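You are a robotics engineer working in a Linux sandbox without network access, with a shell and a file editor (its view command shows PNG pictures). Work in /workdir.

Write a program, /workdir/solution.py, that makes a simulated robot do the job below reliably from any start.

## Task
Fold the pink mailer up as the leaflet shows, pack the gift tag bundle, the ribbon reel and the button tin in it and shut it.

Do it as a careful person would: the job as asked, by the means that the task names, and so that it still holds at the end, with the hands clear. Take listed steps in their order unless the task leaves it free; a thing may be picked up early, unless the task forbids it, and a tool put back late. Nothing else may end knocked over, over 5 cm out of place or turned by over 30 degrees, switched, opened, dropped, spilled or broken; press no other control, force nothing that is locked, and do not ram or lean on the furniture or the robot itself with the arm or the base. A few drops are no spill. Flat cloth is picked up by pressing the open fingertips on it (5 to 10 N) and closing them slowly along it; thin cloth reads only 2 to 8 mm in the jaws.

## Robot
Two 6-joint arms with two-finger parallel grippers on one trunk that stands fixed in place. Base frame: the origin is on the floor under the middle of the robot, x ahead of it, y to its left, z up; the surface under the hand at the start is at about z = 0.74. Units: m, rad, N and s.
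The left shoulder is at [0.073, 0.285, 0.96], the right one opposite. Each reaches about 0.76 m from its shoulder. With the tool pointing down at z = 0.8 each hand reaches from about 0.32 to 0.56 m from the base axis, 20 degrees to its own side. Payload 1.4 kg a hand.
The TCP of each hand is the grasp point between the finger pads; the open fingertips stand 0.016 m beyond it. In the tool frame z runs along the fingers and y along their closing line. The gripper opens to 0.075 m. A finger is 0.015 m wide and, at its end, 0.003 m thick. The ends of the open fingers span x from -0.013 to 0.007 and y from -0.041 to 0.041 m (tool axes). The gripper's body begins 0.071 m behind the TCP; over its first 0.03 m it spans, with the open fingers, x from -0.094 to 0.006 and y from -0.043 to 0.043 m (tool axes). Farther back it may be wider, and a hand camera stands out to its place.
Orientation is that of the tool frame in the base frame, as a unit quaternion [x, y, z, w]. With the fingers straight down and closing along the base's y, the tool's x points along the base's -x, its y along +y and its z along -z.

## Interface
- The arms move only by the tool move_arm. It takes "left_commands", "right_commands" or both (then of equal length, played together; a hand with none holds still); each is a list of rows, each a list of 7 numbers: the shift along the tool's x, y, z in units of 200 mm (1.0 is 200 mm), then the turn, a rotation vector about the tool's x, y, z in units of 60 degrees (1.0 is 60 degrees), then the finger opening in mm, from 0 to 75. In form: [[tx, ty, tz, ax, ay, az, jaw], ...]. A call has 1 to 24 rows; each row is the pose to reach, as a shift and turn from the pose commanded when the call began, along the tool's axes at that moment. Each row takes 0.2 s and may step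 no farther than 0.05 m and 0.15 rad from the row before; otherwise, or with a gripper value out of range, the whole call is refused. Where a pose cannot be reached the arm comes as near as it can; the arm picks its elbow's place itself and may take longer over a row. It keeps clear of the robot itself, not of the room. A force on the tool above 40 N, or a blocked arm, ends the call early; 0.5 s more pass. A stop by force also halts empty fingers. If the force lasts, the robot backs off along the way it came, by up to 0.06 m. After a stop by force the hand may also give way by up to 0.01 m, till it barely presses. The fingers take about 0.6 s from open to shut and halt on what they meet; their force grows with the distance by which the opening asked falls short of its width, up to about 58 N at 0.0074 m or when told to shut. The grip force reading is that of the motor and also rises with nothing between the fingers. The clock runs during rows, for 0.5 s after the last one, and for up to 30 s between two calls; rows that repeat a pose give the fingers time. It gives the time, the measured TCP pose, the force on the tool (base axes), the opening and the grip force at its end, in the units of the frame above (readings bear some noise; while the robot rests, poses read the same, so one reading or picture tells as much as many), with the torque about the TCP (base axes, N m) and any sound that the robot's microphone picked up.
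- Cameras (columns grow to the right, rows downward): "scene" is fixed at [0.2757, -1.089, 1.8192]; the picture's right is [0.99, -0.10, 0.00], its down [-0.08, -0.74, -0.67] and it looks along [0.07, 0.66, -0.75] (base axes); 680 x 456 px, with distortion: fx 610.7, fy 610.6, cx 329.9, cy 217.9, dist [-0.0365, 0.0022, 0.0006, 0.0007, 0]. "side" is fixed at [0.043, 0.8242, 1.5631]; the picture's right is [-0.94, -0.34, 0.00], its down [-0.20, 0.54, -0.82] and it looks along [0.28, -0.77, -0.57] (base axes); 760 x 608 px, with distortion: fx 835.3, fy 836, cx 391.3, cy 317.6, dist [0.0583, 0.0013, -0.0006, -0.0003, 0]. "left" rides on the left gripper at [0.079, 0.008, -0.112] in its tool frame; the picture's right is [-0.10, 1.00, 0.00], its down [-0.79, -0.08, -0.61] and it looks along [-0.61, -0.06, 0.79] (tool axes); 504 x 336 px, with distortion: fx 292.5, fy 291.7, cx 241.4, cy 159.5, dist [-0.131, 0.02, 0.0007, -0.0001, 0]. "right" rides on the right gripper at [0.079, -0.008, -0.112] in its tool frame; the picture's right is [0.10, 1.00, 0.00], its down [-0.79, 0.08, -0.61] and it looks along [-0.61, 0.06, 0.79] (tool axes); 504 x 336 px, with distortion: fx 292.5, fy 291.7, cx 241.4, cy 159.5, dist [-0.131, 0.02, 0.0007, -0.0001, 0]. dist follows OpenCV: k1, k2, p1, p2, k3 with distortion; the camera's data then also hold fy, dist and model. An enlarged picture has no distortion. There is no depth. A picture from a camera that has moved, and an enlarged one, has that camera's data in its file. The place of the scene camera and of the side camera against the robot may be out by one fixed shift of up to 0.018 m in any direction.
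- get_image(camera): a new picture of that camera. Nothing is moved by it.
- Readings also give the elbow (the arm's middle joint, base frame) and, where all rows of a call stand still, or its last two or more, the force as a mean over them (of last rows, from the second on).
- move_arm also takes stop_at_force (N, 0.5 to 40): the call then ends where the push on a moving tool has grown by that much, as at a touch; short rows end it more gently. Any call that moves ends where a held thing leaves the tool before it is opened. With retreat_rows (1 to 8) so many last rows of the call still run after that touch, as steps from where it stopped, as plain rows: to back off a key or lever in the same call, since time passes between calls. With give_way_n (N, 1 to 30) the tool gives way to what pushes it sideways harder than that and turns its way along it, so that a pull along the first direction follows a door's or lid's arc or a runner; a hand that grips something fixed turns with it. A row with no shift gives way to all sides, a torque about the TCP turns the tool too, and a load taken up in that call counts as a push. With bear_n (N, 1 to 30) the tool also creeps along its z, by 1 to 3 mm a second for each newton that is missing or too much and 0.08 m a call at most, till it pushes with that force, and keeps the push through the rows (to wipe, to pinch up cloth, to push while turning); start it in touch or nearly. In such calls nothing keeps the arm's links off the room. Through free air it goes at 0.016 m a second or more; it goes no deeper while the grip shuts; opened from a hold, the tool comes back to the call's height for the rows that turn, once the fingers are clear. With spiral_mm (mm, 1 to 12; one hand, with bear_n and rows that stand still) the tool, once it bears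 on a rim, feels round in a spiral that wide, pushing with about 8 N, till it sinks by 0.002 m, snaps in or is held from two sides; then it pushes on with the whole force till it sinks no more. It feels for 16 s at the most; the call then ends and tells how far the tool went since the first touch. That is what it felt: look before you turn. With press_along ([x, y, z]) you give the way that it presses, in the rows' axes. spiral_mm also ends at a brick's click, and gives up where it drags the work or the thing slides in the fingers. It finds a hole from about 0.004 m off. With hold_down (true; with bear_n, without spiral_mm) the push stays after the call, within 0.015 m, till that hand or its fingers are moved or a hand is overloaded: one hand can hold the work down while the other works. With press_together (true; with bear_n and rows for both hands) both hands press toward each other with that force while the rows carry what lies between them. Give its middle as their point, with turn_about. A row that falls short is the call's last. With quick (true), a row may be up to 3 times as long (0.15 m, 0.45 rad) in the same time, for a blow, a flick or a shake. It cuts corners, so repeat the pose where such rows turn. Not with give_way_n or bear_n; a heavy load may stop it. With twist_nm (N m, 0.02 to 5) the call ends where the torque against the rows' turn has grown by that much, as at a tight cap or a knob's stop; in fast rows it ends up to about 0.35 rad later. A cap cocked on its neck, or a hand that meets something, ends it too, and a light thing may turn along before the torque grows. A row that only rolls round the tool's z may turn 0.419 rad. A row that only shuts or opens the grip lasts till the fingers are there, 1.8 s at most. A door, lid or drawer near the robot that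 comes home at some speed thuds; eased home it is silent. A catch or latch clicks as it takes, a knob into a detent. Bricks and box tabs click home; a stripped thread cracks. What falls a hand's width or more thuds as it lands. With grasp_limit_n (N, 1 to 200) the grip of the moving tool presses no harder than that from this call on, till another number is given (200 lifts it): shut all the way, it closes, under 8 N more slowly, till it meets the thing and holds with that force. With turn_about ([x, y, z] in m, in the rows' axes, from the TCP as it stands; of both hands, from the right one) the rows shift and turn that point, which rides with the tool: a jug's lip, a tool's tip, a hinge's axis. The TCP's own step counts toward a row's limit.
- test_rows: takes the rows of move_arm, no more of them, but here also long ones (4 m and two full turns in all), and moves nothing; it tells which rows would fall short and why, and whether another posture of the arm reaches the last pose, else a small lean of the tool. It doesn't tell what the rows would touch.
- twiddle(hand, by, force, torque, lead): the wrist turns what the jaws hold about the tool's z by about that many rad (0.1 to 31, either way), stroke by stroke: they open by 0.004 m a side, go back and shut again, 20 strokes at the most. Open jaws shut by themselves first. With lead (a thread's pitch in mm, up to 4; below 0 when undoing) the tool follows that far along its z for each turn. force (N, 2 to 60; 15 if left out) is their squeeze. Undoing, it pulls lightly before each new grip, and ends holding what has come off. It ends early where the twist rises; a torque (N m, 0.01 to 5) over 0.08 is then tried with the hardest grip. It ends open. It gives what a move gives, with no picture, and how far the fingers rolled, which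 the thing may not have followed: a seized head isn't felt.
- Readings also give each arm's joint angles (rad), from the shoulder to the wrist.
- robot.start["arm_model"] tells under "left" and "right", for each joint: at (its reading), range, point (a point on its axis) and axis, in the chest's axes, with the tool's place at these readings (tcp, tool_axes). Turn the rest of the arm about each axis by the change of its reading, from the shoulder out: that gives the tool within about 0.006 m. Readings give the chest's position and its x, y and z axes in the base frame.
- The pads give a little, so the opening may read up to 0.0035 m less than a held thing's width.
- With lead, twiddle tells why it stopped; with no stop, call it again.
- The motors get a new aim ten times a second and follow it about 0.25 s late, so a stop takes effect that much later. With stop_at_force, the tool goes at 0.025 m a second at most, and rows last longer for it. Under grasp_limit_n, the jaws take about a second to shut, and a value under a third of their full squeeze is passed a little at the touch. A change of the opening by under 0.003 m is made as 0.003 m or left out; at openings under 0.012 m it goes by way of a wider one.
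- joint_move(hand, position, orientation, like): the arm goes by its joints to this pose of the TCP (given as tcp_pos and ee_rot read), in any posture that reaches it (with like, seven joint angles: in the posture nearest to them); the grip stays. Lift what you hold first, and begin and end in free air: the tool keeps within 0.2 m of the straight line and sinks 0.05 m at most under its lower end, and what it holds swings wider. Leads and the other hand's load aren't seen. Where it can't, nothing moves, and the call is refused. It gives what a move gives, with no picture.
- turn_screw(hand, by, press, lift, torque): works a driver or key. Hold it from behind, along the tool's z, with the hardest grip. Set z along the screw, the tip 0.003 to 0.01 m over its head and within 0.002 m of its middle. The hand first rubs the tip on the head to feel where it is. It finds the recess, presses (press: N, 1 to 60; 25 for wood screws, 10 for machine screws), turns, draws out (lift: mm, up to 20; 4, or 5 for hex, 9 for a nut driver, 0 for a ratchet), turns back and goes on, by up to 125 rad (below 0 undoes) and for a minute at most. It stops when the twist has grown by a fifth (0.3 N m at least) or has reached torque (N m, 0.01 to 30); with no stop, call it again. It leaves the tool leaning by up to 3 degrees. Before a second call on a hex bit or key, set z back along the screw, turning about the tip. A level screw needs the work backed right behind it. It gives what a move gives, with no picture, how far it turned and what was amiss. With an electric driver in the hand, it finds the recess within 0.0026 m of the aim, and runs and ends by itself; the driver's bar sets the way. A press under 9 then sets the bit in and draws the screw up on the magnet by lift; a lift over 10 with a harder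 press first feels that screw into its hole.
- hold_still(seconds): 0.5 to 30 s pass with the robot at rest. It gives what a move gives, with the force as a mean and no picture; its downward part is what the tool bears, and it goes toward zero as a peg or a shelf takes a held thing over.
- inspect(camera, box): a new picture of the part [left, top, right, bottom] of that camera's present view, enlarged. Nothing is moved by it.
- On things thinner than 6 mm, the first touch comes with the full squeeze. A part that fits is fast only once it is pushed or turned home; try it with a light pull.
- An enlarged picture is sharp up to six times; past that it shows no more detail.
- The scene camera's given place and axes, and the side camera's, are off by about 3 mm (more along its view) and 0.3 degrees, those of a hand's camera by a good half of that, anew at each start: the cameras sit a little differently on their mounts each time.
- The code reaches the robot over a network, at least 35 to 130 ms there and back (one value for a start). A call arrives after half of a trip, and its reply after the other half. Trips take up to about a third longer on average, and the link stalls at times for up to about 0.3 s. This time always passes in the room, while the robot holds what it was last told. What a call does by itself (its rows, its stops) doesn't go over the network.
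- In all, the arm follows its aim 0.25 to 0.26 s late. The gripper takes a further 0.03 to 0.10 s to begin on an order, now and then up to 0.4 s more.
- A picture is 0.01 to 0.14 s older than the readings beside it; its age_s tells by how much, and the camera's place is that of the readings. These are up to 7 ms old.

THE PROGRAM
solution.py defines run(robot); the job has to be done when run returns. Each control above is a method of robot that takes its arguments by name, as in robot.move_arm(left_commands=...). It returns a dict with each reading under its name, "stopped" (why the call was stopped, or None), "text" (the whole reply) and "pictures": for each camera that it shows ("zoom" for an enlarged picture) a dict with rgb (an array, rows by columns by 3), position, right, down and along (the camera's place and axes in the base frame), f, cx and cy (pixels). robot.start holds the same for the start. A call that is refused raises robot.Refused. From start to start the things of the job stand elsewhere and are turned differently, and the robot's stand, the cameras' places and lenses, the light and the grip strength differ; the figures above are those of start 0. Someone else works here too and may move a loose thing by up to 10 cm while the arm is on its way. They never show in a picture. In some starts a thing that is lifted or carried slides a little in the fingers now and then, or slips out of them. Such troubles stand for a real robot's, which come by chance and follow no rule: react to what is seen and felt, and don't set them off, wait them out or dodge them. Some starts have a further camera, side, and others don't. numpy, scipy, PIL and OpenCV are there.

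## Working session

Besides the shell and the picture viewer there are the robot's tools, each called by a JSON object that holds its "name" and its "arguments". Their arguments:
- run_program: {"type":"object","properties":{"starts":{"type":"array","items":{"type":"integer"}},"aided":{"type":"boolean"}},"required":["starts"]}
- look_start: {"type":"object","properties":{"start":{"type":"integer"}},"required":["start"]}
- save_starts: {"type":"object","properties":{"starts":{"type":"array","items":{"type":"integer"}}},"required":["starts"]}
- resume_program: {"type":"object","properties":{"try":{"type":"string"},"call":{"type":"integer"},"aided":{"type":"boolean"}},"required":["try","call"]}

Start 0 reads:
clock: 0.0
left_tcp_pos: [0.2748, 0.0121, 0.9527]
left_ee_rot: [0.007, 1.0, 0.0, 0.012]
left_contact_force: [0.8, -0.3, 1.0]
left_wrist_torque: [0.01, 0.0, 0.01]
left_finger_gap: 0.075
left_gripper_force: 0.1
left_joint angles: [0.848, 0.436, 0.0, 1.398, 1.292, 1.588, 0.834]
left_elbow: [0.1469, 0.2009, 1.1989]
right_tcp_pos: [0.2052, -0.6185, 0.9491]
right_ee_rot: [0.007, 1.0, -0.011, 0.006]
right_contact_force: [-0.1, 0.5, -0.2]
right_wrist_torque: [-0.02, -0.07, -0.01]
right_finger_gap: 0.075
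right_gripper_force: 0.1
right_joint angles: [-1.035, 0.363, 0.0, 1.517, 1.239, 1.571, -1.021]
right_elbow: [0.118, -0.398, 1.2071]
chest position: [0.0, -0.0002, 0.96]
chest axes: [[1.0, 0.0, 0.0], [0.0, 1.0, 0.0], [0.0, 0.0, 1.0]]
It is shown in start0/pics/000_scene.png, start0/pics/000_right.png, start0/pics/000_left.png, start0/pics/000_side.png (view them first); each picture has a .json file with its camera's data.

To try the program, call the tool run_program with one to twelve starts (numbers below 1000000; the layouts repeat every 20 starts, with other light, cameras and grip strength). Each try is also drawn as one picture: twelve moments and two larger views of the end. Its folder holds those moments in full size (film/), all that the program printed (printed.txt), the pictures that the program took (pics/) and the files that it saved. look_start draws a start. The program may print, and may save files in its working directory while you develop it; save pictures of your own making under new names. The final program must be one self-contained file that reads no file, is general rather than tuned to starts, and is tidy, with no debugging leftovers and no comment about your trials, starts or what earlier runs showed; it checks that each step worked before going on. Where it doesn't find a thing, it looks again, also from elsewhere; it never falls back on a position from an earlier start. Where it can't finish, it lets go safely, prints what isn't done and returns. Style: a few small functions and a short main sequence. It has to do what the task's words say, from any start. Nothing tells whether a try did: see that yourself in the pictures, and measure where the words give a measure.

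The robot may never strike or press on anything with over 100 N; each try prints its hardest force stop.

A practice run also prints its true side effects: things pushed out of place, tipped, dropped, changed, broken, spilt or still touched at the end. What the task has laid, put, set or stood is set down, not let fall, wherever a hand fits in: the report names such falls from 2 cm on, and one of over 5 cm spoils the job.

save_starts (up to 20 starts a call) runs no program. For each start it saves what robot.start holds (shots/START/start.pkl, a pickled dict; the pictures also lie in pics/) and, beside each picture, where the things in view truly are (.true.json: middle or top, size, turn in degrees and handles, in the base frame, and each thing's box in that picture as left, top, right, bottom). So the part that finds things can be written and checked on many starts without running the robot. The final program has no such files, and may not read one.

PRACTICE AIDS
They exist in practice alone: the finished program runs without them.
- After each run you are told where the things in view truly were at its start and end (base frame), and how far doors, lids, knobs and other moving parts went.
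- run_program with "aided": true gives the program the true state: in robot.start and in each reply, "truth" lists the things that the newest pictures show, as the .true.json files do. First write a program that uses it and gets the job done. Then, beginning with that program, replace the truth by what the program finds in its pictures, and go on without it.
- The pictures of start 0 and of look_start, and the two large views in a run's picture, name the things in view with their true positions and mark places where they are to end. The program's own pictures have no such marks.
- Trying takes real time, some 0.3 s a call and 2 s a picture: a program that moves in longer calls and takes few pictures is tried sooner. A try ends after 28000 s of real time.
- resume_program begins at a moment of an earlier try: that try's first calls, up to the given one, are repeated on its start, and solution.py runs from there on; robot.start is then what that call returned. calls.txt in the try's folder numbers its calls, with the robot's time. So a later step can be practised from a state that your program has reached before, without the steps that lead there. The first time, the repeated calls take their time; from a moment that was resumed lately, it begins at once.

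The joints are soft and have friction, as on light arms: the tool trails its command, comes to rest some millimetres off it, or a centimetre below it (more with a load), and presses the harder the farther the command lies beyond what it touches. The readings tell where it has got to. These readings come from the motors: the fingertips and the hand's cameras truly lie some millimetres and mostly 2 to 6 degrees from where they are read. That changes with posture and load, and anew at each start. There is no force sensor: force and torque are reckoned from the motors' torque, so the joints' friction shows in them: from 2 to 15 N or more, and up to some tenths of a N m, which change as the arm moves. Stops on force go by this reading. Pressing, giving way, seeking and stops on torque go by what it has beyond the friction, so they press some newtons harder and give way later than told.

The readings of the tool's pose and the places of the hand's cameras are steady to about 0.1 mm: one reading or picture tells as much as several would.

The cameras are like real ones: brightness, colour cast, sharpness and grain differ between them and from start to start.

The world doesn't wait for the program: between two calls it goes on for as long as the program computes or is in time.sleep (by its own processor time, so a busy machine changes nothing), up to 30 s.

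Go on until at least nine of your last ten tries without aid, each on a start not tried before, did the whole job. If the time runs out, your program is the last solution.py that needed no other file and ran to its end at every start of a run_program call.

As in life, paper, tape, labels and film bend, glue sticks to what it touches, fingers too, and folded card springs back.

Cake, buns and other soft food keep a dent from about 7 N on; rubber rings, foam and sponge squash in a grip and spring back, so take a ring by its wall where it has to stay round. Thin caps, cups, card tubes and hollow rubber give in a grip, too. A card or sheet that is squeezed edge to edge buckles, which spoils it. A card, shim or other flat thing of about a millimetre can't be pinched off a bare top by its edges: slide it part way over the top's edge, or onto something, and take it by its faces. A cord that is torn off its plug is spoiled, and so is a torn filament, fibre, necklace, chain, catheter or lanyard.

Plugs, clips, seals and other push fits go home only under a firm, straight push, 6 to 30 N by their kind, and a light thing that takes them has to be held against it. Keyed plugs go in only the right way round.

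```bash
cd /workdir; ls -laR . | head -50; cat start0/pics/*.json; nproc; free -g; python3 -V
```

```text
.:
total 16
drwxr-xr-x  4 agent agent 4096 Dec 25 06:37 .
drwxr-xr-x 22 root  root  4096 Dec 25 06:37 ..
drwxr-xr-x  2 agent agent 4096 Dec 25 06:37 pics
drwxr-xr-x  3 agent agent 4096 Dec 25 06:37 start0

./pics:
total 8
drwxr-xr-x 2 agent agent 4096 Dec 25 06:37 .
drwxr-xr-x 4 agent agent 4096 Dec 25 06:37 ..

./start0:
total 12
drwxr-xr-x 3 agent agent 4096 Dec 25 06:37 .
drwxr-xr-x 4 agent agent 4096 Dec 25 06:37 ..
drwxr-xr-x 2 agent agent 4096 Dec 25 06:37 pics

./start0/pics:
total 1620
drwxr-xr-x 2 agent agent   4096 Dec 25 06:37 .
drwxr-xr-x 3 agent agent   4096 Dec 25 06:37 ..
-rw-r--r-- 1 agent agent    275 Jan  1  1970 000_left.json
-rw-r--r-- 1 agent agent 253703 Jan  1  1970 000_left.png
-rw-r--r-- 1 agent agent    276 Jan  1  1970 000_right.json
-rw-r--r-- 1 agent agent 257016 Jan  1  1970 000_right.png
-rw-r--r-- 1 agent agent    276 Jan  1  1970 000_scene.json
-rw-r--r-- 1 agent agent 441434 Jan  1  1970 000_scene.png
-rw-r--r-- 1 agent agent    276 Jan  1  1970 000_side.json
-rw-r--r-- 1 agent agent 678307 Jan  1  1970 000_side.png
{"position": [0.1928, 0.0203, 1.0636], "right": [0.1117, 0.9937, 0.0024], "down": [0.7704, -0.0881, 0.6314], "along": [0.6277, -0.0687, -0.7755], "f": 292.5, "cx": 241.4, "cy": 159.5, "fy": 291.7, "dist": [-0.131, 0.02, 0.0007, -0.0001, 0], "model": "radial", "age_s": 0.051}{"position": [0.1245, -0.6224, 1.0603], "right": [-0.0827, 0.9964, -0.0218], "down": [0.7811, 0.0784, 0.6194], "along": [0.6188, 0.0343, -0.7848], "f": 292.5, "cx": 241.4, "cy": 159.5, "fy": 291.7, "dist": [-0.131, 0.02, 0.0007, -0.0001, 0], "model": "radial", "age_s": 0.042}{"position": [0.2757, -1.089, 1.8192], "right": [0.9948, -0.1017, 0.0], "down":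 [-0.0759, -0.7425, -0.6655], "along": [0.0677, 0.6621, -0.7464], "f": 610.7, "cx": 329.9, "cy": 217.9, "fy": 610.6, "dist": [-0.0365, 0.0022, 0.0006, 0.0007, 0], "model": "radial", "age_s": 0.077}{"position": [0.043, 0.8242, 1.5631], "right": [-0.939, -0.3439, 0.0], "down": [-0.1971, 0.5383, -0.8194], "along": [0.2818, -0.7694, -0.5732], "f": 835.3, "cx": 391.3, "cy": 317.6, "fy": 836.0, "dist": [0.0583, 0.0013, -0.0006, -0.0003, 0], "model": "radial", "age_s": 0.066}2
               total        used        free      shared  buff/cache   available
Mem:               3           0           3           0           0           3
Swap:              0           0           0
Python 3.13.15
```

View /workdir/start0/pics/000_scene.png

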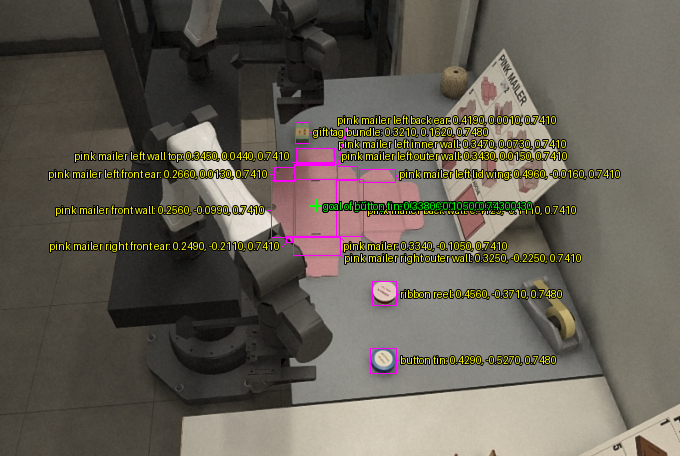

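View /workdir/start0/pics/000_side.png

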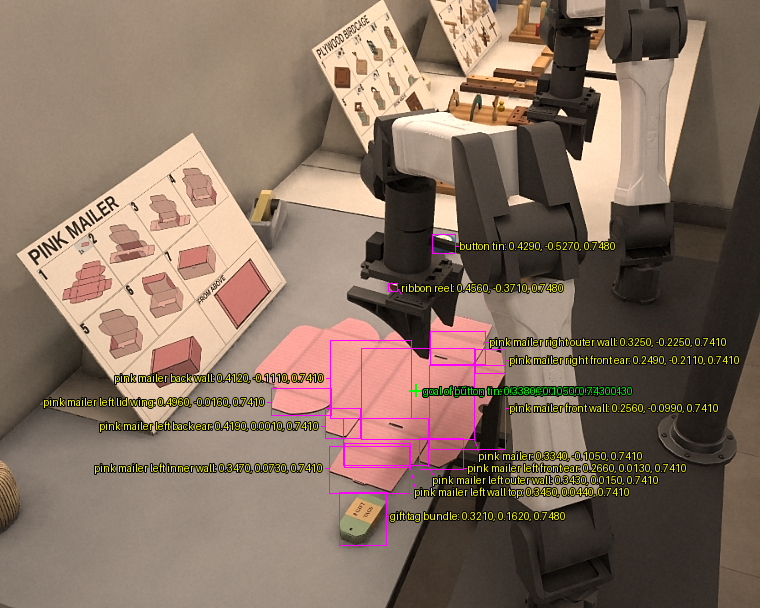

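View /workdir/start0/pics/000_left.png

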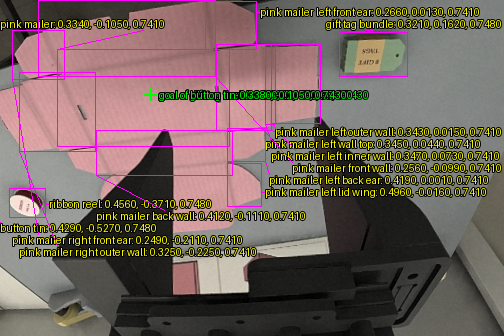

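View /workdir/start0/pics/000_right.png

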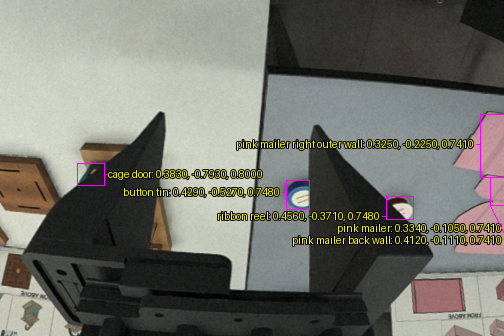

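{"name": "save_starts", "arguments": {"starts": [0,1,2,3,4,5,6,7,8,9,10,11,12,13,14,15,16,17,18,19]}}

```text
shots/0: start.pkl, pics/000_scene.true.json, pics/000_right.true.json, pics/000_left.true.json, pics/000_side.true.json
shots/1: start.pkl, pics/000_scene.true.json, pics/000_right.true.json, pics/000_left.true.json, pics/000_side.true.json
shots/2: start.pkl, pics/000_scene.true.json, pics/000_right.true.json, pics/000_left.true.json, pics/000_side.true.json
shots/3: start.pkl, pics/000_scene.true.json, pics/000_right.true.json, pics/000_left.true.json, pics/000_side.true.json
shots/4: start.pkl, pics/000_scene.true.json, pics/000_right.true.json, pics/000_left.true.json, pics/000_side.true.json
shots/5: start.pkl, pics/000_scene.true.json, pics/000_right.true.json, pics/000_left.true.json, pics/000_side.true.json
shots/6: start.pkl, pics/000_scene.true.json, pics/000_right.true.json, pics/000_left.true.json, pics/000_side.true.json
shots/7: start.pkl, pics/000_scene.true.json, pics/000_right.true.json, pics/000_left.true.json, pics/000_side.true.json
shots/8: start.pkl, pics/000_scene.true.json, pics/000_right.true.json, pics/000_left.true.json, pics/000_side.true.json
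shots/9: start.pkl, pics/000_scene.true.json, pics/000_right.true.json, pics/000_left.true.json, pics/000_side.true.json
shots/10: start.pkl, pics/000_scene.true.json, pics/000_right.true.json, pics/000_left.true.json, pics/000_side.true.json
shots/11: start.pkl, pics/000_scene.true.json, pics/000_right.true.json, pics/000_left.true.json, pics/000_side.true.json
shots/12: start.pkl, pics/000_scene.true.json, pics/000_right.true.json, pics/000_left.true.json, pics/000_side.true.json
shots/13: start.pkl, pics/000_scene.true.json, pics/000_right.true.json, pics/000_left.true.json, pics/000_side.true.json
shots/14: start.pkl, pics/000_scene.true.json, pics/000_right.true.json, pics/000_left.true.json, pics/000_side.true.json
shots/15: start.pkl, pics/000_scene.true.json, pics/000_right.true.json, pics/000_left.true.json, pics/000_side.true.json
shots/16: start.pkl, pics/000_scene.true.json, pics/000_right.true.json, pics/000_left.true.json, pics/000_side.true.json
shots/17: start.pkl, pics/000_scene.true.json, pics/000_right.true.json, pics/000_left.true.json, pics/000_side.true.json
shots/18: start.pkl, pics/000_scene.true.json, pics/000_right.true.json, pics/000_left.true.json, pics/000_side.true.json
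shots/19: start.pkl, pics/000_scene.true.json, pics/000_right.true.json, pics/000_left.true.json, pics/000_side.true.json
```

```bash
cd /workdir; ls -R shots | head -40; cat shots/0/pics/*scene.true.json
```

```text
shots:
0
1
10
11
12
13
14
15
16
17
18
19
2
3
4
5
6
7
8
9

shots/0:
pics
start.pkl

shots/0/pics:
000_left.json
000_left.png
000_left.true.json
000_right.json
000_right.png
000_right.true.json
000_scene.json
000_scene.png
000_scene.true.json
000_side.json
000_side.png
000_side.true.json

{"time_s": 0.0, "things": [{"name": "pink mailer", "centre": [0.334, -0.105, 0.741], "size": [0.186, 0.103, 0.003], "yaw": -94.0, "tilt": 0, "foot_top_z": [0.74, 0.743], "box": [293, 179, 339, 237]}, {"name": "gift tag bundle", "centre": [0.321, 0.162, 0.748], "size": [0.067, 0.037, 0.016], "yaw": -96.0, "tilt": 0, "foot_top_z": [0.74, 0.756], "box": [295, 122, 309, 143]}, {"name": "pink mailer inside", "top": [0.338, -0.105, 0.743], "size": [0.142, 0.076], "yaw": -94.0}, {"name": "ribbon reel", "centre": [0.456, -0.371, 0.748], "size": [0.05, 0.05, 0.016], "yaw": 135.0, "tilt": 0, "foot_top_z": [0.74, 0.756], "box": [372, 281, 396, 305]}, {"name": "button tin", "centre": [0.429, -0.527, 0.748], "size": [0.048, 0.048, 0.016], "yaw": -59.0, "tilt": 0, "foot_top_z": [0.74, 0.756], "box": [370, 348, 396, 373]}, {"name": "pink mailer left front ear", "centre": [0.266, 0.013, 0.741], "handles": [[0.271, 0.029, 0.741]], "moves": "turns", "axis": [1.0, -0.07, 0.0], "pivot": [0.262, -0.01, 0.741], "now": -0.0, "shut_open": [90.0, 0.0], "box": [274, 167, 294, 181]}, {"name": "pink mailer left outer wall", "centre": [0.343, 0.015, 0.741], "moves": "turns", "axis": [1.0, -0.07, 0.0], "pivot": [0.341, -0.012, 0.741], "now": -0.0, "shut_open": [90.0, 0.0], "box": [294, 164, 337, 179]},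 {"name": "pink mailer left wall top", "centre": [0.345, 0.044, 0.741], "moves": "turns", "axis": [1.0, -0.07, 0.0], "pivot": [0.345, 0.041, 0.741], "now": -0.0, "shut_open": [90.0, 0.0], "box": [296, 162, 334, 165]}, {"name": "pink mailer left inner wall", "centre": [0.347, 0.073, 0.741], "handles": [[0.349, 0.092, 0.741]], "moves": "turns", "axis": [1.0, -0.07, 0.0], "pivot": [0.345, 0.048, 0.741], "now": 0.0, "shut_open": [90.0, 0.0], "box": [296, 148, 334, 163]}, {"name": "pink mailer front wall", "centre": [0.256, -0.099, 0.741], "moves": "turns", "axis": [0.07, 1.0, 0.0], "pivot": [0.283, -0.101, 0.741], "now": 0.0, "shut_open": [90.0, 0.0], "box": [271, 180, 295, 237]}, {"name": "pink mailer left back ear", "centre": [0.419, 0.001, 0.741], "handles": [[0.416, 0.018, 0.741]], "moves": "turns", "axis": [1.0, -0.07, 0.0], "pivot": [0.419, -0.021, 0.741], "now": 0.0, "shut_open": [90.0, 0.0], "box": [337, 166, 357, 180]}, {"name": "pink mailer back wall", "centre": [0.412, -0.111, 0.741], "moves": "turns", "axis": [-0.07, -1.0, 0.0], "pivot": [0.385, -0.109, 0.741], "now": -0.0, "shut_open": [90.0, 0.0], "box": [336, 179, 363, 236]}, {"name": "cage door", "centre": [0.383, -0.793, 0.8], "size": [0.078, 0.004, 0.11], "yaw": -90.0, "tilt": 0, "foot_top_z": [0.745, 0.855]}, {"name": "pink mailer left lid wing", "centre": [0.496, -0.016, 0.741], "handles": [[0.508, 0.0, 0.741]], "moves": "turns", "axis": [1.0, -0.07, 0.0], "pivot": [0.492, -0.035, 0.741], "now": 0.0, "shut_open": [90.0, 0.0], "box": [359, 169, 395, 182]}, {"name": "pink mailer right front ear", "centre": [0.249, -0.211, 0.741], "handles": [[0.252, -0.229, 0.741]], "moves": "turns", "axis": [-1.0, 0.07, 0.0], "pivot": [0.249, -0.189, 0.741], "now": -0.0, "shut_open": [90.0, 0.0], "box": [286, 236, 292, 242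]}, {"name": "pink mailer right outer wall", "centre": [0.325, -0.225, 0.741], "moves": "turns", "axis": [-1.0, 0.07, 0.0], "pivot": [0.327, -0.198, 0.741], "now": -0.0, "shut_open": [90.0, 0.0], "box": [293, 236, 340, 255]}]}
```

```bash
cd /workdir; python3 -c "
import json,glob
for s in range(20):
    T={}
    for f in glob.glob(f'shots/{s}/pics/*.true.json'):
        for t in json.load(open(f))['things']:
            T[t['name']]=t
    print('---',s, len(T))
    for n,t in T.items():
        if n in ('pink mailer','gift tag bundle','ribbon reel','button tin','pink mailer inside') or 'mailer' not in n:
            print('  ',n,t.get('centre',t.get('top')),t.get('size'),t.get('yaw'))
    print('   ',sorted(n.replace('pink mailer ','') for n in T if 'mailer' in n))
"
python3 -c "
import pickle
d=pickle.load(open('/workdir/shots/0/start.pkl','rb'))
for k,v in d.items():
    if k=='pictures':
        for c,p in v.items(): print(c,{a:(b if a!='rgb' else b.shape) for a,b in p.items()})
    else: print(k,':',v)
"
```

```text
--- 0 16
   pink mailer [0.334, -0.105, 0.741] [0.186, 0.103, 0.003] -94.0
   gift tag bundle [0.321, 0.162, 0.748] [0.067, 0.037, 0.016] -96.0
   pink mailer inside [0.338, -0.105, 0.743] [0.142, 0.076] -94.0
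   ribbon reel [0.456, -0.371, 0.748] [0.05, 0.05, 0.016] 135.0
   button tin [0.429, -0.527, 0.748] [0.048, 0.048, 0.016] -59.0
   cage door [0.383, -0.793, 0.8] [0.078, 0.004, 0.11] -90.0
    ['back wall', 'front wall', 'inside', 'left back ear', 'left front ear', 'left inner wall', 'left lid wing', 'left outer wall', 'left wall top', 'pink mailer', 'right front ear', 'right outer wall']
--- 1 16
   pink mailer [0.405, -0.036, 0.741] [0.186, 0.103, 0.003] -103.0
   gift tag bundle [0.417, 0.226, 0.748] [0.067, 0.037, 0.016] -166.0
   pink mailer inside [0.409, -0.037, 0.743] [0.142, 0.076] -103.0
   ribbon reel [0.456, -0.34, 0.748] [0.05, 0.05, 0.016] -132.0
   button tin [0.591, -0.317, 0.748] [0.048, 0.048, 0.016] 127.0
    ['front wall', 'inside', 'left front ear', 'left inner wall', 'left outer wall', 'left wall top', 'pink mailer', 'right back ear', 'right front ear', 'right inner wall', 'right lid wing', 'right outer wall', 'right wall top']
--- 2 16
   pink mailer [0.323, -0.071, 0.741] [0.186, 0.103, 0.003] -88.0
   gift tag bundle [0.275, 0.243, 0.748] [0.067, 0.037, 0.016] 82.0
   pink mailer inside [0.327, -0.071, 0.743] [0.142, 0.076] -88.0
   ribbon reel [0.437, -0.261, 0.748] [0.05, 0.05, 0.016] 76.0
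   button tin [0.34, -0.343, 0.748] [0.048, 0.048, 0.016] 172.0
    ['back wall', 'front wall', 'inside', 'left back ear', 'left front ear', 'left inner wall', 'left outer wall', 'left wall top', 'pink mailer', 'right back ear', 'right inner wall', 'right outer wall', 'right wall top']
--- 3 16
   pink mailer [0.39, 0.101, 0.741] [0.186, 0.103, 0.003] -89.0
   gift tag bundle [0.385, 0.432, 0.748] [0.067, 0.037, 0.016] 170.0
   pink mailer inside [0.394, 0.101, 0.743] [0.142, 0.076] -89.0
   ribbon reel [0.351, -0.343, 0.748] [0.05, 0.05, 0.016] -16.0
   button tin [0.357, -0.256, 0.748] [0.048, 0.048, 0.016] 14.0
    ['back wall', 'front wall', 'inside', 'left back ear', 'left front ear', 'left inner wall', 'left outer wall', 'left wall top', 'pink mailer', 'right front ear', 'right inner wall', 'right outer wall', 'right wall top']
--- 4 16
   pink mailer [0.348, -0.109, 0.741] [0.186, 0.103, 0.003] -94.0
   gift tag bundle [0.567, 0.125, 0.748] [0.067, 0.037, 0.016] 178.0
   pink mailer inside [0.352, -0.11, 0.743] [0.142, 0.076] -94.0
   ribbon reel [0.42, -0.372, 0.748] [0.05, 0.05, 0.016] -167.0
   button tin [0.452, -0.49, 0.748] [0.048, 0.048, 0.016] 101.0
    ['front wall', 'inside', 'left back ear', 'left front ear', 'left inner wall', 'left outer wall', 'left wall top', 'pink mailer', 'right back ear', 'right front ear', 'right inner wall', 'right outer wall', 'right wall top']
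--- 5 16
   pink mailer [0.342, -0.164, 0.741] [0.186, 0.103, 0.003] -57.0
   gift tag bundle [0.496, 0.128, 0.748] [0.067, 0.037, 0.016] -170.0
   pink mailer inside [0.345, -0.162, 0.743] [0.142, 0.076] -57.0
   ribbon reel [0.336, -0.568, 0.748] [0.05, 0.05, 0.016] -93.0
   button tin [0.55, -0.472, 0.748] [0.048, 0.048, 0.016] -31.0
    ['back wall', 'front wall', 'inside', 'left back ear', 'left front ear', 'left inner wall', 'left outer wall', 'left wall top', 'pink mailer', 'right front ear', 'right inner wall', 'right outer wall', 'right wall top']
--- 6 16
   pink mailer [0.325, -0.115, 0.741] [0.186, 0.103, 0.003] -77.0
   gift tag bundle [0.388, 0.077, 0.748] [0.067, 0.037, 0.016] 170.0
   pink mailer inside [0.328, -0.114, 0.743] [0.142, 0.076] -77.0
   ribbon reel [0.343, -0.409, 0.748] [0.05, 0.05, 0.016] 61.0
   button tin [0.423, -0.36, 0.748] [0.048, 0.048, 0.016] 21.0
    ['back wall', 'front wall', 'inside', 'left back ear', 'left front ear', 'left inner wall', 'left outer wall', 'left wall top', 'pink mailer', 'right front ear', 'right inner wall', 'right outer wall', 'right wall top']
--- 7 16
   pink mailer [0.439, -0.23, 0.741] [0.186, 0.103, 0.003] -99.0
   gift tag bundle [0.649, 0.013, 0.748] [0.067, 0.037, 0.016] -175.0
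   pink mailer inside [0.443, -0.23, 0.743] [0.142, 0.076] -99.0
   ribbon reel [0.337, -0.422, 0.748] [0.05, 0.05, 0.016] 146.0
   button tin [0.465, -0.52, 0.748] [0.048, 0.048, 0.016] 70.0
    ['front wall', 'inside', 'left back ear', 'left front ear', 'left inner wall', 'left outer wall', 'left wall top', 'pink mailer', 'right back ear', 'right front ear', 'right inner wall', 'right outer wall', 'right wall top']
--- 8 15
   pink mailer [0.397, -0.025, 0.741] [0.186, 0.103, 0.003] -80.0
   gift tag bundle [0.633, 0.28, 0.748] [0.067, 0.037, 0.016] -7.0
   pink mailer inside [0.401, -0.024, 0.743] [0.142, 0.076] -80.0
   ribbon reel [0.592, -0.249, 0.748] [0.05, 0.05, 0.016] -82.0
   button tin [0.41, -0.328, 0.748] [0.048, 0.048, 0.016] -14.0
   cage door [0.433, -0.643, 0.8] [0.078, 0.004, 0.11] -90.0
   cage side [0.553, -0.643, 0.8] [0.078, 0.004, 0.11] -90.0
   slotted stand [0.523, -0.643, 0.749] [0.1, 0.23, 0.018] -90.0
    ['back wall', 'front wall', 'inside', 'left back ear', 'left front ear', 'left inner wall', 'left outer wall', 'left wall top', 'pink mailer']
--- 9 16
   pink mailer [0.492, 0.074, 0.741] [0.186, 0.103, 0.003] -134.0
   gift tag bundle [0.577, 0.423, 0.748] [0.067, 0.037, 0.016] -75.0
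   pink mailer inside [0.494, 0.071, 0.743] [0.142, 0.076] -134.0
   ribbon reel [0.42, -0.248, 0.748] [0.05, 0.05, 0.016] -19.0
   button tin [0.509, -0.257, 0.748] [0.048, 0.048, 0.016] -154.0
    ['back wall', 'front wall', 'inside', 'left front ear', 'left outer wall', 'left wall top', 'pink mailer', 'right back ear', 'right front ear', 'right inner wall', 'right lid wing', 'right outer wall', 'right wall top']
--- 10 16
   pink mailer [0.298, -0.041, 0.741] [0.186, 0.103, 0.003] -98.0
   gift tag bundle [0.481, 0.214, 0.748] [0.067, 0.037, 0.016] -106.0
   pink mailer inside [0.302, -0.042, 0.743] [0.142, 0.076] -98.0
   ribbon reel [0.518, -0.23, 0.748] [0.05, 0.05, 0.016] 39.0
   button tin [0.461, -0.326, 0.748] [0.048, 0.048, 0.016] 74.0
    ['front wall', 'inside', 'left back ear', 'left front ear', 'left inner wall', 'left outer wall', 'left wall top', 'pink mailer', 'right back ear', 'right front ear', 'right inner wall', 'right outer wall', 'right wall top']
--- 11 16
   pink mailer [0.339, -0.037, 0.741] [0.186, 0.103, 0.003] -82.0
   gift tag bundle [0.522, 0.272, 0.748] [0.067, 0.037, 0.016] -171.0
   pink mailer inside [0.343, -0.037, 0.743] [0.142, 0.076] -82.0
   ribbon reel [0.521, -0.421, 0.748] [0.05, 0.05, 0.016] 140.0
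   button tin [0.308, -0.31, 0.748] [0.048, 0.048, 0.016] 10.0
    ['back wall', 'front wall', 'inside', 'left back ear', 'left front ear', 'left inner wall', 'left lid wing', 'left outer wall', 'left wall top', 'pink mailer', 'right inner wall', 'right outer wall', 'right wall top']
--- 12 16
   pink mailer [0.432, 0.024, 0.741] [0.186, 0.103, 0.003] -67.0
   gift tag bundle [0.373, 0.3, 0.748] [0.067, 0.037, 0.016] -13.0
   pink mailer inside [0.435, 0.025, 0.743] [0.142, 0.076] -67.0
   ribbon reel [0.617, -0.293, 0.748] [0.05, 0.05, 0.016] -128.0
   button tin [0.396, -0.285, 0.748] [0.048, 0.048, 0.016] -16.0
    ['front wall', 'inside', 'left back ear', 'left front ear', 'left inner wall', 'left lid wing', 'left outer wall', 'left wall top', 'pink mailer', 'right front ear', 'right inner wall', 'right outer wall', 'right wall top']
--- 13 16
   pink mailer [0.382, 0.0, 0.741] [0.186, 0.103, 0.003] -118.0
   gift tag bundle [0.508, 0.306, 0.748] [0.067, 0.037, 0.016] 60.0
   pink mailer inside [0.386, -0.002, 0.743] [0.142, 0.076] -118.0
   ribbon reel [0.377, -0.276, 0.748] [0.05, 0.05, 0.016] -35.0
   button tin [0.462, -0.257, 0.748] [0.048, 0.048, 0.016] 83.0
    ['front wall', 'inside', 'left front ear', 'left inner wall', 'left outer wall', 'left wall top', 'pink mailer', 'right back ear', 'right front ear', 'right inner wall', 'right lid wing', 'right outer wall', 'right wall top']
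--- 14 16
   pink mailer [0.426, -0.118, 0.741] [0.186, 0.103, 0.003] -80.0
   gift tag bundle [0.508, 0.2, 0.748] [0.067, 0.037, 0.016] -51.0
   pink mailer inside [0.43, -0.117, 0.743] [0.142, 0.076] -80.0
   ribbon reel [0.472, -0.445, 0.748] [0.05, 0.05, 0.016] 38.0
   button tin [0.36, -0.365, 0.748] [0.048, 0.048, 0.016] -28.0
    ['front wall', 'inside', 'left back ear', 'left front ear', 'left inner wall', 'left outer wall', 'left wall top', 'pink mailer', 'right back ear', 'right front ear', 'right inner wall', 'right outer wall', 'right wall top']
--- 15 16
   pink mailer [0.335, 0.102, 0.741] [0.186, 0.103, 0.003] -80.0
   gift tag bundle [0.433, 0.305, 0.748] [0.067, 0.037, 0.016] 99.0
   pink mailer inside [0.339, 0.102, 0.743] [0.142, 0.076] -80.0
   ribbon reel [0.457, -0.144, 0.748] [0.05, 0.05, 0.016] 95.0
   button tin [0.476, -0.279, 0.748] [0.048, 0.048, 0.016] 139.0
   cage door [0.383, -0.643, 0.8] [0.078, 0.004, 0.11] -90.0
   cage side [0.443, -0.643, 0.8] [0.078, 0.004, 0.11] -90.0
    ['back wall', 'front wall', 'inside', 'left back ear', 'left front ear', 'left inner wall', 'left lid wing', 'left outer wall', 'left wall top', 'pink mailer', 'right front ear']
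--- 16 16
   pink mailer [0.388, -0.094, 0.741] [0.186, 0.103, 0.003] -91.0
   gift tag bundle [0.528, 0.182, 0.748] [0.067, 0.037, 0.016] -65.0
   pink mailer inside [0.392, -0.094, 0.743] [0.142, 0.076] -91.0
   ribbon reel [0.42, -0.431, 0.748] [0.05, 0.05, 0.016] 16.0
   button tin [0.571, -0.375, 0.748] [0.048, 0.048, 0.016] -22.0
    ['back wall', 'front wall', 'inside', 'left back ear', 'left front ear', 'left inner wall', 'left outer wall', 'left wall top', 'pink mailer', 'right front ear', 'right inner wall', 'right outer wall', 'right wall top']
--- 17 16
   pink mailer [0.398, 0.02, 0.741] [0.186, 0.103, 0.003] -106.0
   gift tag bundle [0.631, 0.214, 0.748] [0.067, 0.037, 0.016] 74.0
   pink mailer inside [0.402, 0.019, 0.743] [0.142, 0.076] -106.0
   ribbon reel [0.407, -0.301, 0.748] [0.05, 0.05, 0.016] -34.0
   button tin [0.663, -0.326, 0.748] [0.048, 0.048, 0.016] 83.0
    ['back wall', 'front wall', 'inside', 'left back ear', 'left front ear', 'left inner wall', 'left outer wall', 'left wall top', 'pink mailer', 'right front ear', 'right inner wall', 'right outer wall', 'right wall top']
--- 18 16
   pink mailer [0.274, 0.033, 0.741] [0.186, 0.103, 0.003] -74.0
   gift tag bundle [0.354, 0.294, 0.748] [0.067, 0.037, 0.016] 140.0
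   pink mailer inside [0.278, 0.034, 0.743] [0.142, 0.076] -74.0
   ribbon reel [0.241, -0.234, 0.748] [0.05, 0.05, 0.016] 152.0
   button tin [0.258, -0.353, 0.748] [0.048, 0.048, 0.016] 28.0
    ['back wall', 'front wall', 'inside', 'left back ear', 'left front ear', 'left outer wall', 'left wall top', 'pink mailer', 'right back ear', 'right front ear', 'right inner wall', 'right outer wall', 'right wall top']
--- 19 16
   pink mailer [0.366, 0.072, 0.741] [0.186, 0.103, 0.003] -89.0
   gift tag bundle [0.468, 0.291, 0.748] [0.067, 0.037, 0.016] 164.0
   pink mailer inside [0.37, 0.072, 0.743] [0.142, 0.076] -89.0
   ribbon reel [0.29, -0.251, 0.748] [0.05, 0.05, 0.016] -34.0
   button tin [0.565, -0.272, 0.748] [0.048, 0.048, 0.016] -165.0
    ['front wall', 'inside', 'left back ear', 'left front ear', 'left inner wall', 'left outer wall', 'left wall top', 'pink mailer', 'right back ear', 'right front ear', 'right inner wall', 'right outer wall', 'right wall top']
stopped : None
text : clock: 0.0
left_tcp_pos: [0.2748, 0.0121, 0.9527]
left_ee_rot: [0.007, 1.0, 0.0, 0.012]
left_contact_force: [0.8, -0.3, 1.0]
left_wrist_torque: [0.01, 0.0, 0.01]
left_finger_gap: 0.075
left_gripper_force: 0.1
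left_joint angles: [0.848, 0.436, 0.0, 1.398, 1.292, 1.588, 0.834]
left_elbow: [0.1469, 0.2009, 1.1989]
right_tcp_pos: [0.2052, -0.6185, 0.9491]
right_ee_rot: [0.007, 1.0, -0.011, 0.006]
right_contact_force: [-0.1, 0.5, -0.2]
right_wrist_torque: [-0.02, -0.07, -0.01]
right_finger_gap: 0.075
right_gripper_force: 0.1
right_joint angles: [-1.035, 0.363, 0.0, 1.517, 1.239, 1.571, -1.021]
right_elbow: [0.118, -0.398, 1.2071]
chest position: [0.0, -0.0002, 0.96]
chest axes: [[1.0, 0.0, 0.0], [0.0, 1.0, 0.0], [0.0, 0.0, 1.0]]
clock : 0.0
left_tcp_pos : [0.2748, 0.0121, 0.9527]
left_ee_rot : [0.007, 1.0, 0.0, 0.012]
left_contact_force : [0.8, -0.3, 1.0]
left_wrist_torque : [0.01, 0.0, 0.01]
left_finger_gap : 0.075
left_gripper_force : 0.1
left_joint angles : [0.848, 0.436, 0.0, 1.398, 1.292, 1.588, 0.834]
left_elbow : [0.1469, 0.2009, 1.1989]
right_tcp_pos : [0.2052, -0.6185, 0.9491]
right_ee_rot : [0.007, 1.0, -0.011, 0.006]
right_contact_force : [-0.1, 0.5, -0.2]
right_wrist_torque : [-0.02, -0.07, -0.01]
right_finger_gap : 0.075
right_gripper_force : 0.1
right_joint angles : [-1.035, 0.363, 0.0, 1.517, 1.239, 1.571, -1.021]
right_elbow : [0.118, -0.398, 1.2071]
chest position : [0.0, -0.0002, 0.96]
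chest axes : [[1.0, 0.0, 0.0], [0.0, 1.0, 0.0], [0.0, 0.0, 1.0]]
scene {'position': array([ 0.2757, -1.089 ,  1.8192]), 'right': array([ 0.9948, -0.1017,  0.    ]), 'down': array([-0.0759, -0.7425, -0.6655]), 'along': array([ 0.0677,  0.6621, -0.7464]), 'f': 610.7, 'cx': 329.9, 'cy': 217.9, 'fy': 610.6, 'dist': array([-0.0365,  0.0022,  0.0006,  0.0007,  0.    ]), 'model': 'radial', 'age_s': 0.077, 'rgb': (456, 680, 3)}
right {'position': array([ 0.1245, -0.6224,  1.0603]), 'right': array([-0.0827,  0.9964, -0.0218]), 'down': array([0.7811, 0.0784, 0.6194]), 'along': array([ 0.6188,  0.0343, -0.7848]), 'f': 292.5, 'cx': 241.4, 'cy': 159.5, 'fy': 291.7, 'dist': array([-1.31e-01,  2.00e-02,  7.00e-04, -1.00e-04,  0.00e+00]), 'model': 'radial', 'age_s': 0.042, 'rgb': (336, 504, 3)}
left {'position': array([0.1928, 0.0203, 1.0636]), 'right': array([0.1117, 0.9937, 0.0024]), 'down': array([ 0.7704, -0.0881,  0.6314]), 'along': array([ 0.6277, -0.0687, -0.7755]), 'f': 292.5, 'cx': 241.4, 'cy': 159.5, 'fy': 291.7, 'dist': array([-1.31e-01,  2.00e-02,  7.00e-04, -1.00e-04,  0.00e+00]), 'model': 'radial', 'age_s': 0.051, 'rgb': (336, 504, 3)}
side {'position': array([0.043 , 0.8242, 1.5631]), 'right': array([-0.939 , -0.3439,  0.    ]), 'down': array([-0.1971,  0.5383, -0.8194]), 'along': array([ 0.2818, -0.7694, -0.5732]), 'f': 835.3, 'cx': 391.3, 'cy': 317.6, 'fy': 836.0, 'dist': array([ 0.0583,  0.0013, -0.0006, -0.0003,  0.    ]), 'model': 'radial', 'age_s': 0.066, 'rgb': (608, 760, 3)}
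arm_model : {'left': {'at': [0.84788, 0.43546, 0.0, 1.39766, 1.29189, 1.58895, 0.83409], 'range': [[-2.58309, 3.01942], [-1.53589, 2.05949], [0.0, 0.0], [0.03491, 3.05433], [-1.53589, 1.53589], [0.03491, 3.10669], [-2.05949, 2.05949]], 'point': [[0.06, 0.3, -0.0409], [0.0732, 0.285, 0.0], [0.0732, 0.285, 0.0], [0.1469, 0.2015, 0.2394], [0.3137, 0.0124, 0.2338], [0.3407, -0.0181, 0.1604], [0.3154, 0.0115, 0.1245]], 'axis': [[0.0, 0.0, -1.0], [0.7499, 0.6616, 0.0], [0.0, 0.0, 0.0], [0.7499, 0.6616, 0.0], [0.7499, 0.6616, 0.0], [0.6615, -0.7498, 0.0165], [-0.0246, 0.0003, 0.9997]], 'slides': [False, False, False, False, False, False, False], 'tcp': [0.2747, 0.012, -0.0076], 'tool_axes': [[-0.9996, 0.0137, -0.0246], [0.0137, 0.9999, 0.0], [0.0246, -0.0003, -0.9997]]}, 'right': {'at': [-1.03515, 0.36216, 0.0, 1.51617, 1.23936, 1.57167, -1.02119], 'range': [[-2.58309, 3.01942], [-1.53589, 2.05949], [0.0, 0.0], [0.03491, 3.05433], [-1.53589, 1.53589], [0.03491, 3.10669], [-2.05949, 2.05949]], 'point': [[0.06, -0.3, -0.0409], [0.0702, -0.3172, 0.0], [0.0702, -0.3172, 0.0], [0.118, -0.3976, 0.2469], [0.2464, -0.6141, 0.2299], [0.2674, -0.6496, 0.1569], [0.2477, -0.6163, 0.1206]], 'axis': [[0.0, 0.0, 1.0], [0.86, 0.5103, 0.0], [0.0, 0.0, 0.0], [0.86, 0.5103, 0.0], [0.86, 0.5103, 0.0], [-0.5102, 0.8597, -0.0239], [0.0115, -0.021, -0.9997]], 'slides': [False, False, False, False, False, False, False], 'tcp': [0.2052, -0.6185, -0.0109], 'tool_axes': [[-0.9998, 0.0139, -0.0118], [0.0141, 0.9997, -0.0209], [0.0115, -0.021, -0.9997]]}}
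```

```bash
cd /workdir; mkdir -p dev v; cat > dev/mont.py <<'E'
import sys,cv2,numpy as np
def mont(files,out,cols,scale=1.0,labels=None):
    ims=[cv2.imread(f) if isinstance(f,str) else f for f in files]
    h=max(i.shape[0] for i in ims);w=max(i.shape[1] for i in ims)
    rows=(len(ims)+cols-1)//cols
    M=np.zeros((rows*h,cols*w,3),np.uint8)
    for k,i in enumerate(ims):
        i=i.copy()
        if labels: cv2.putText(i,str(labels[k]),(5,20),0,0.7,(0,255,255),2)
        M[k//cols*h:k//cols*h+i.shape[0],k%cols*w:k%cols*w+i.shape[1]]=i
    M=cv2.resize(M,None,fx=scale,fy=scale,interpolation=cv2.INTER_AREA)
    cv2.imwrite(out,M)
if __name__=='__main__':
    mont(sys.argv[4:],sys.argv[1],int(sys.argv[2]),float(sys.argv[3]),[f.split('/')[-1][:-4] for f in sys.argv[4:]])
E
python3 -c "
import sys;sys.path.insert(0,'dev')
from mont import *
mont([f'shots/{s}/pics/000_scene.png' for s in range(0,10)],'v/a.png',4,0.75,list(range(10)))
mont([f'shots/{s}/pics/000_scene.png' for s in range(10,20)],'v/b.png',4,0.75,list(range(10,20)))
"
cat > solution.py <<'E'
import numpy as np
def run(robot):
    print(dir(robot))
    r=robot.inspect(camera='side',box=[10,120,300,440])
    print(r['text'])
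    r=robot.inspect(camera='side',box=[10,220,150,360])
    r=robot.inspect(camera='side',box=[110,150,250,290])
    r=robot.inspect(camera='side',box=[80,260,220,400])
    r=robot.inspect(camera='side',box=[160,220,300,360])
    r=robot.inspect(camera='scene',box=[250,120,450,300])
    print({k:v for k,v in r['pictures']['zoom'].items() if k!='rgb'}, r['pictures']['zoom']['rgb'].shape)
    print(robot.start.get('truth'))
E
```

```text
(no output)
```

{"name": "run_program", "arguments": {"starts": [0], "aided": true}}

```text
start 0: the program ran to its end; ended at 1 s after 6 calls; force stops 0; side effects: none; picture: runs/002_start0/film.png
truly, at the start (base frame, m): pink mailer middle [0.334, -0.105, 0.741], turned -94.0 degrees; gift tag bundle middle [0.321, 0.162, 0.748], turned -96.0 degrees; pink mailer inside top [0.338, -0.105, 0.743], turned -94.0 degrees; ribbon reel middle [0.456, -0.371, 0.748], turned 135.0 degrees; button tin middle [0.429, -0.527, 0.748], turned -59.0 degrees; pink mailer left front ear middle [0.266, 0.013, 0.741], turned to -0.0 degrees (shut 90.0, open 0.0); pink mailer left outer wall middle [0.343, 0.015, 0.741], turned to -0.0 degrees (shut 90.0, open 0.0); pink mailer left wall top middle [0.345, 0.044, 0.741], turned to -0.0 degrees (shut 90.0, open 0.0); pink mailer left inner wall middle [0.347, 0.073, 0.741], turned to 0.0 degrees (shut 90.0, open 0.0); pink mailer front wall middle [0.256, -0.099, 0.741], turned to 0.0 degrees (shut 90.0, open 0.0); pink mailer left back ear middle [0.419, 0.001, 0.741], turned to 0.0 degrees (shut 90.0, open 0.0); pink mailer back wall middle [0.412, -0.111, 0.741], turned to -0.0 degrees (shut 90.0, open 0.0); cage door middle [0.383, -0.793, 0.8], turned -90.0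 degrees; pink mailer left lid wing middle [0.496, -0.016, 0.741], turned to 0.0 degrees (shut 90.0, open 0.0); pink mailer right front ear middle [0.249, -0.211, 0.741], turned to -0.0 degrees (shut 90.0, open 0.0); pink mailer right outer wall middle [0.325, -0.225, 0.741], turned to -0.0 degrees (shut 90.0, open 0.0)
truly, at the end (base frame, m): pink mailer middle [0.334, -0.105, 0.741], turned -94.0 degrees; gift tag bundle middle [0.321, 0.162, 0.748], turned -96.0 degrees; pink mailer inside top [0.338, -0.105, 0.743], turned -94.0 degrees; ribbon reel middle [0.456, -0.371, 0.748], turned 135.0 degrees; button tin middle [0.429, -0.527, 0.748], turned -59.0 degrees; pink mailer left front ear middle [0.266, 0.013, 0.741], turned to -0.0 degrees (shut 90.0, open 0.0); pink mailer left outer wall middle [0.343, 0.015, 0.741], turned to -0.0 degrees (shut 90.0, open 0.0); pink mailer left wall top middle [0.345, 0.044, 0.741], turned to -0.0 degrees (shut 90.0, open 0.0); pink mailer left inner wall middle [0.347, 0.073, 0.741], turned to 0.0 degrees (shut 90.0, open 0.0); pink mailer front wall middle [0.256, -0.099, 0.741], turned to 0.0 degrees (shut 90.0, open 0.0); pink mailer left back ear middle [0.419, 0.001, 0.741], turned to 0.0 degrees (shut 90.0, open 0.0); pink mailer back wall middle [0.412, -0.111, 0.741], turned to -0.0 degrees (shut 90.0, open 0.0); cage door middle [0.383, -0.793, 0.8], turned -90.0 degrees; pink mailer left lid wing middle [0.496, -0.016, 0.741], turned to 0.0 degrees (shut 90.0, open 0.0); pink mailer right front ear middle [0.249, -0.211, 0.741], turned to -0.0 degrees (shut 90.0, open 0.0); pink mailer right outer wall middle [0.325, -0.225, 0.741], turned to -0.0 degrees (shut 90.0, open 0.0)
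truly, parts that move: pink mailer left front ear turns from 90 (shut) to 0 (open) degrees: -0 at the start, -0 to -0 on the way, -0 at the end; pink mailer left outer wall turns from 90 (shut) to 0 (open) degrees: -0 at the start, -0 to -0 on the way, -0 at the end; pink mailer left wall top turns from 90 (shut) to 0 (open) degrees: -0 at the start, -0 to -0 on the way, -0 at the end; pink mailer left inner wall turns from 90 (shut) to 0 (open) degrees: 0 at the start, 0 to 0 on the way, 0 at the end; pink mailer front wall turns from 90 (shut) to 0 (open) degrees: 0 at the start, 0 to 0 on the way, 0 at the end; pink mailer left back ear turns from 90 (shut) to 0 (open) degrees: 0 at the start, 0 to 0 on the way, 0 at the end; pink mailer back wall turns from 90 (shut) to 0 (open) degrees: -0 at the start, -0 to -0 on the way, -0 at the end; pink mailer left lid wing turns from 90 (shut) to 0 (open) degrees: 0 at the start, 0 to 0 on the way, 0 at the end
.0}, {'name': 'ribbon reel', 'centre': [0.456, -0.371, 0.748], 'size': [0.05, 0.05, 0.016], 'yaw': 135.0, 'tilt': 0, 'foot_top_z': [0.74, 0.756]}, {'name': 'button tin', 'centre': [0.429, -0.527, 0.748], 'size': [0.048, 0.048, 0.016], 'yaw': -59.0, 'tilt': 0, 'foot_top_z': [0.74, 0.756]}, {'name': 'pink mailer left front ear', 'centre': [0.266, 0.013, 0.741], 'handles': [[0.271, 0.029, 0.741]], 'moves': 'turns', 'axis': [1.0, -0.07, 0.0], 'pivot': [0.262, -0.01, 0.741], 'now': -0.0, 'shut_open': [90.0, 0.0]}, {'name': 'pink mailer left outer wall', 'centre': [0.343, 0.015, 0.741], 'moves': 'turns', 'axis': [1.0, -0.07, 0.0], 'pivot': [0.341, -0.012, 0.741], 'now': -0.0, 'shut_open': [90.0, 0.0]}, {'name': 'pink mailer left wall top', 'centre': [0.345, 0.044, 0.741], 'moves': 'turns', 'axis': [1.0, -0.07, 0.0], 'pivot':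 [0.345, 0.041, 0.741], 'now': -0.0, 'shut_open': [90.0, 0.0]}, {'name': 'pink mailer left inner wall', 'centre': [0.347, 0.073, 0.741], 'handles': [[0.349, 0.092, 0.741]], 'moves': 'turns', 'axis': [1.0, -0.07, 0.0], 'pivot': [0.345, 0.048, 0.741], 'now': 0.0, 'shut_open': [90.0, 0.0]}, {'name': 'pink mailer front wall', 'centre': [0.256, -0.099, 0.741], 'moves': 'turns', 'axis': [0.07, 1.0, 0.0], 'pivot': [0.283, -0.101, 0.741], 'now': 0.0, 'shut_open': [90.0, 0.0]}, {'name': 'pink mailer left back ear', 'centre': [0.419, 0.001, 0.741], 'handles': [[0.416, 0.018, 0.741]], 'moves': 'turns', 'axis': [1.0, -0.07, 0.0], 'pivot': [0.419, -0.021, 0.741], 'now': 0.0, 'shut_open': [90.0, 0.0]}, {'name': 'pink mailer back wall', 'centre': [0.412, -0.111, 0.741], 'moves': 'turns', 'axis': [-0.07, -1.0, 0.0], 'pivot': [0.385, -0.109, 0.741], 'now': -0.0, 'shut_open': [90.0, 0.0]}, {'name': 'cage door', 'centre': [0.383, -0.793, 0.8], 'size': [0.078, 0.004, 0.11], 'yaw': -90.0, 'tilt': 0, 'foot_top_z': [0.745, 0.855]}, {'name': 'pink mailer left lid wing', 'centre': [0.496, -0.016, 0.741], 'handles': [[0.508, 0.0, 0.741]], 'moves': 'turns', 'axis': [1.0, -0.07, 0.0], 'pivot': [0.492, -0.035, 0.741], 'now': 0.0, 'shut_open': [90.0, 0.0]}, {'name': 'pink mailer right front ear', 'centre': [0.249, -0.211, 0.741], 'handles': [[0.252, -0.229, 0.741]], 'moves': 'turns', 'axis': [-1.0, 0.07, 0.0], 'pivot': [0.249, -0.189, 0.741], 'now': -0.0, 'shut_open': [90.0, 0.0]}, {'name': 'pink mailer right outer wall', 'centre': [0.325, -0.225, 0.741], 'moves': 'turns', 'axis': [-1.0, 0.07, 0.0], 'pivot': [0.327, -0.198, 0.741], 'now': -0.0, 'shut_open': [90.0, 0.0]}]
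```

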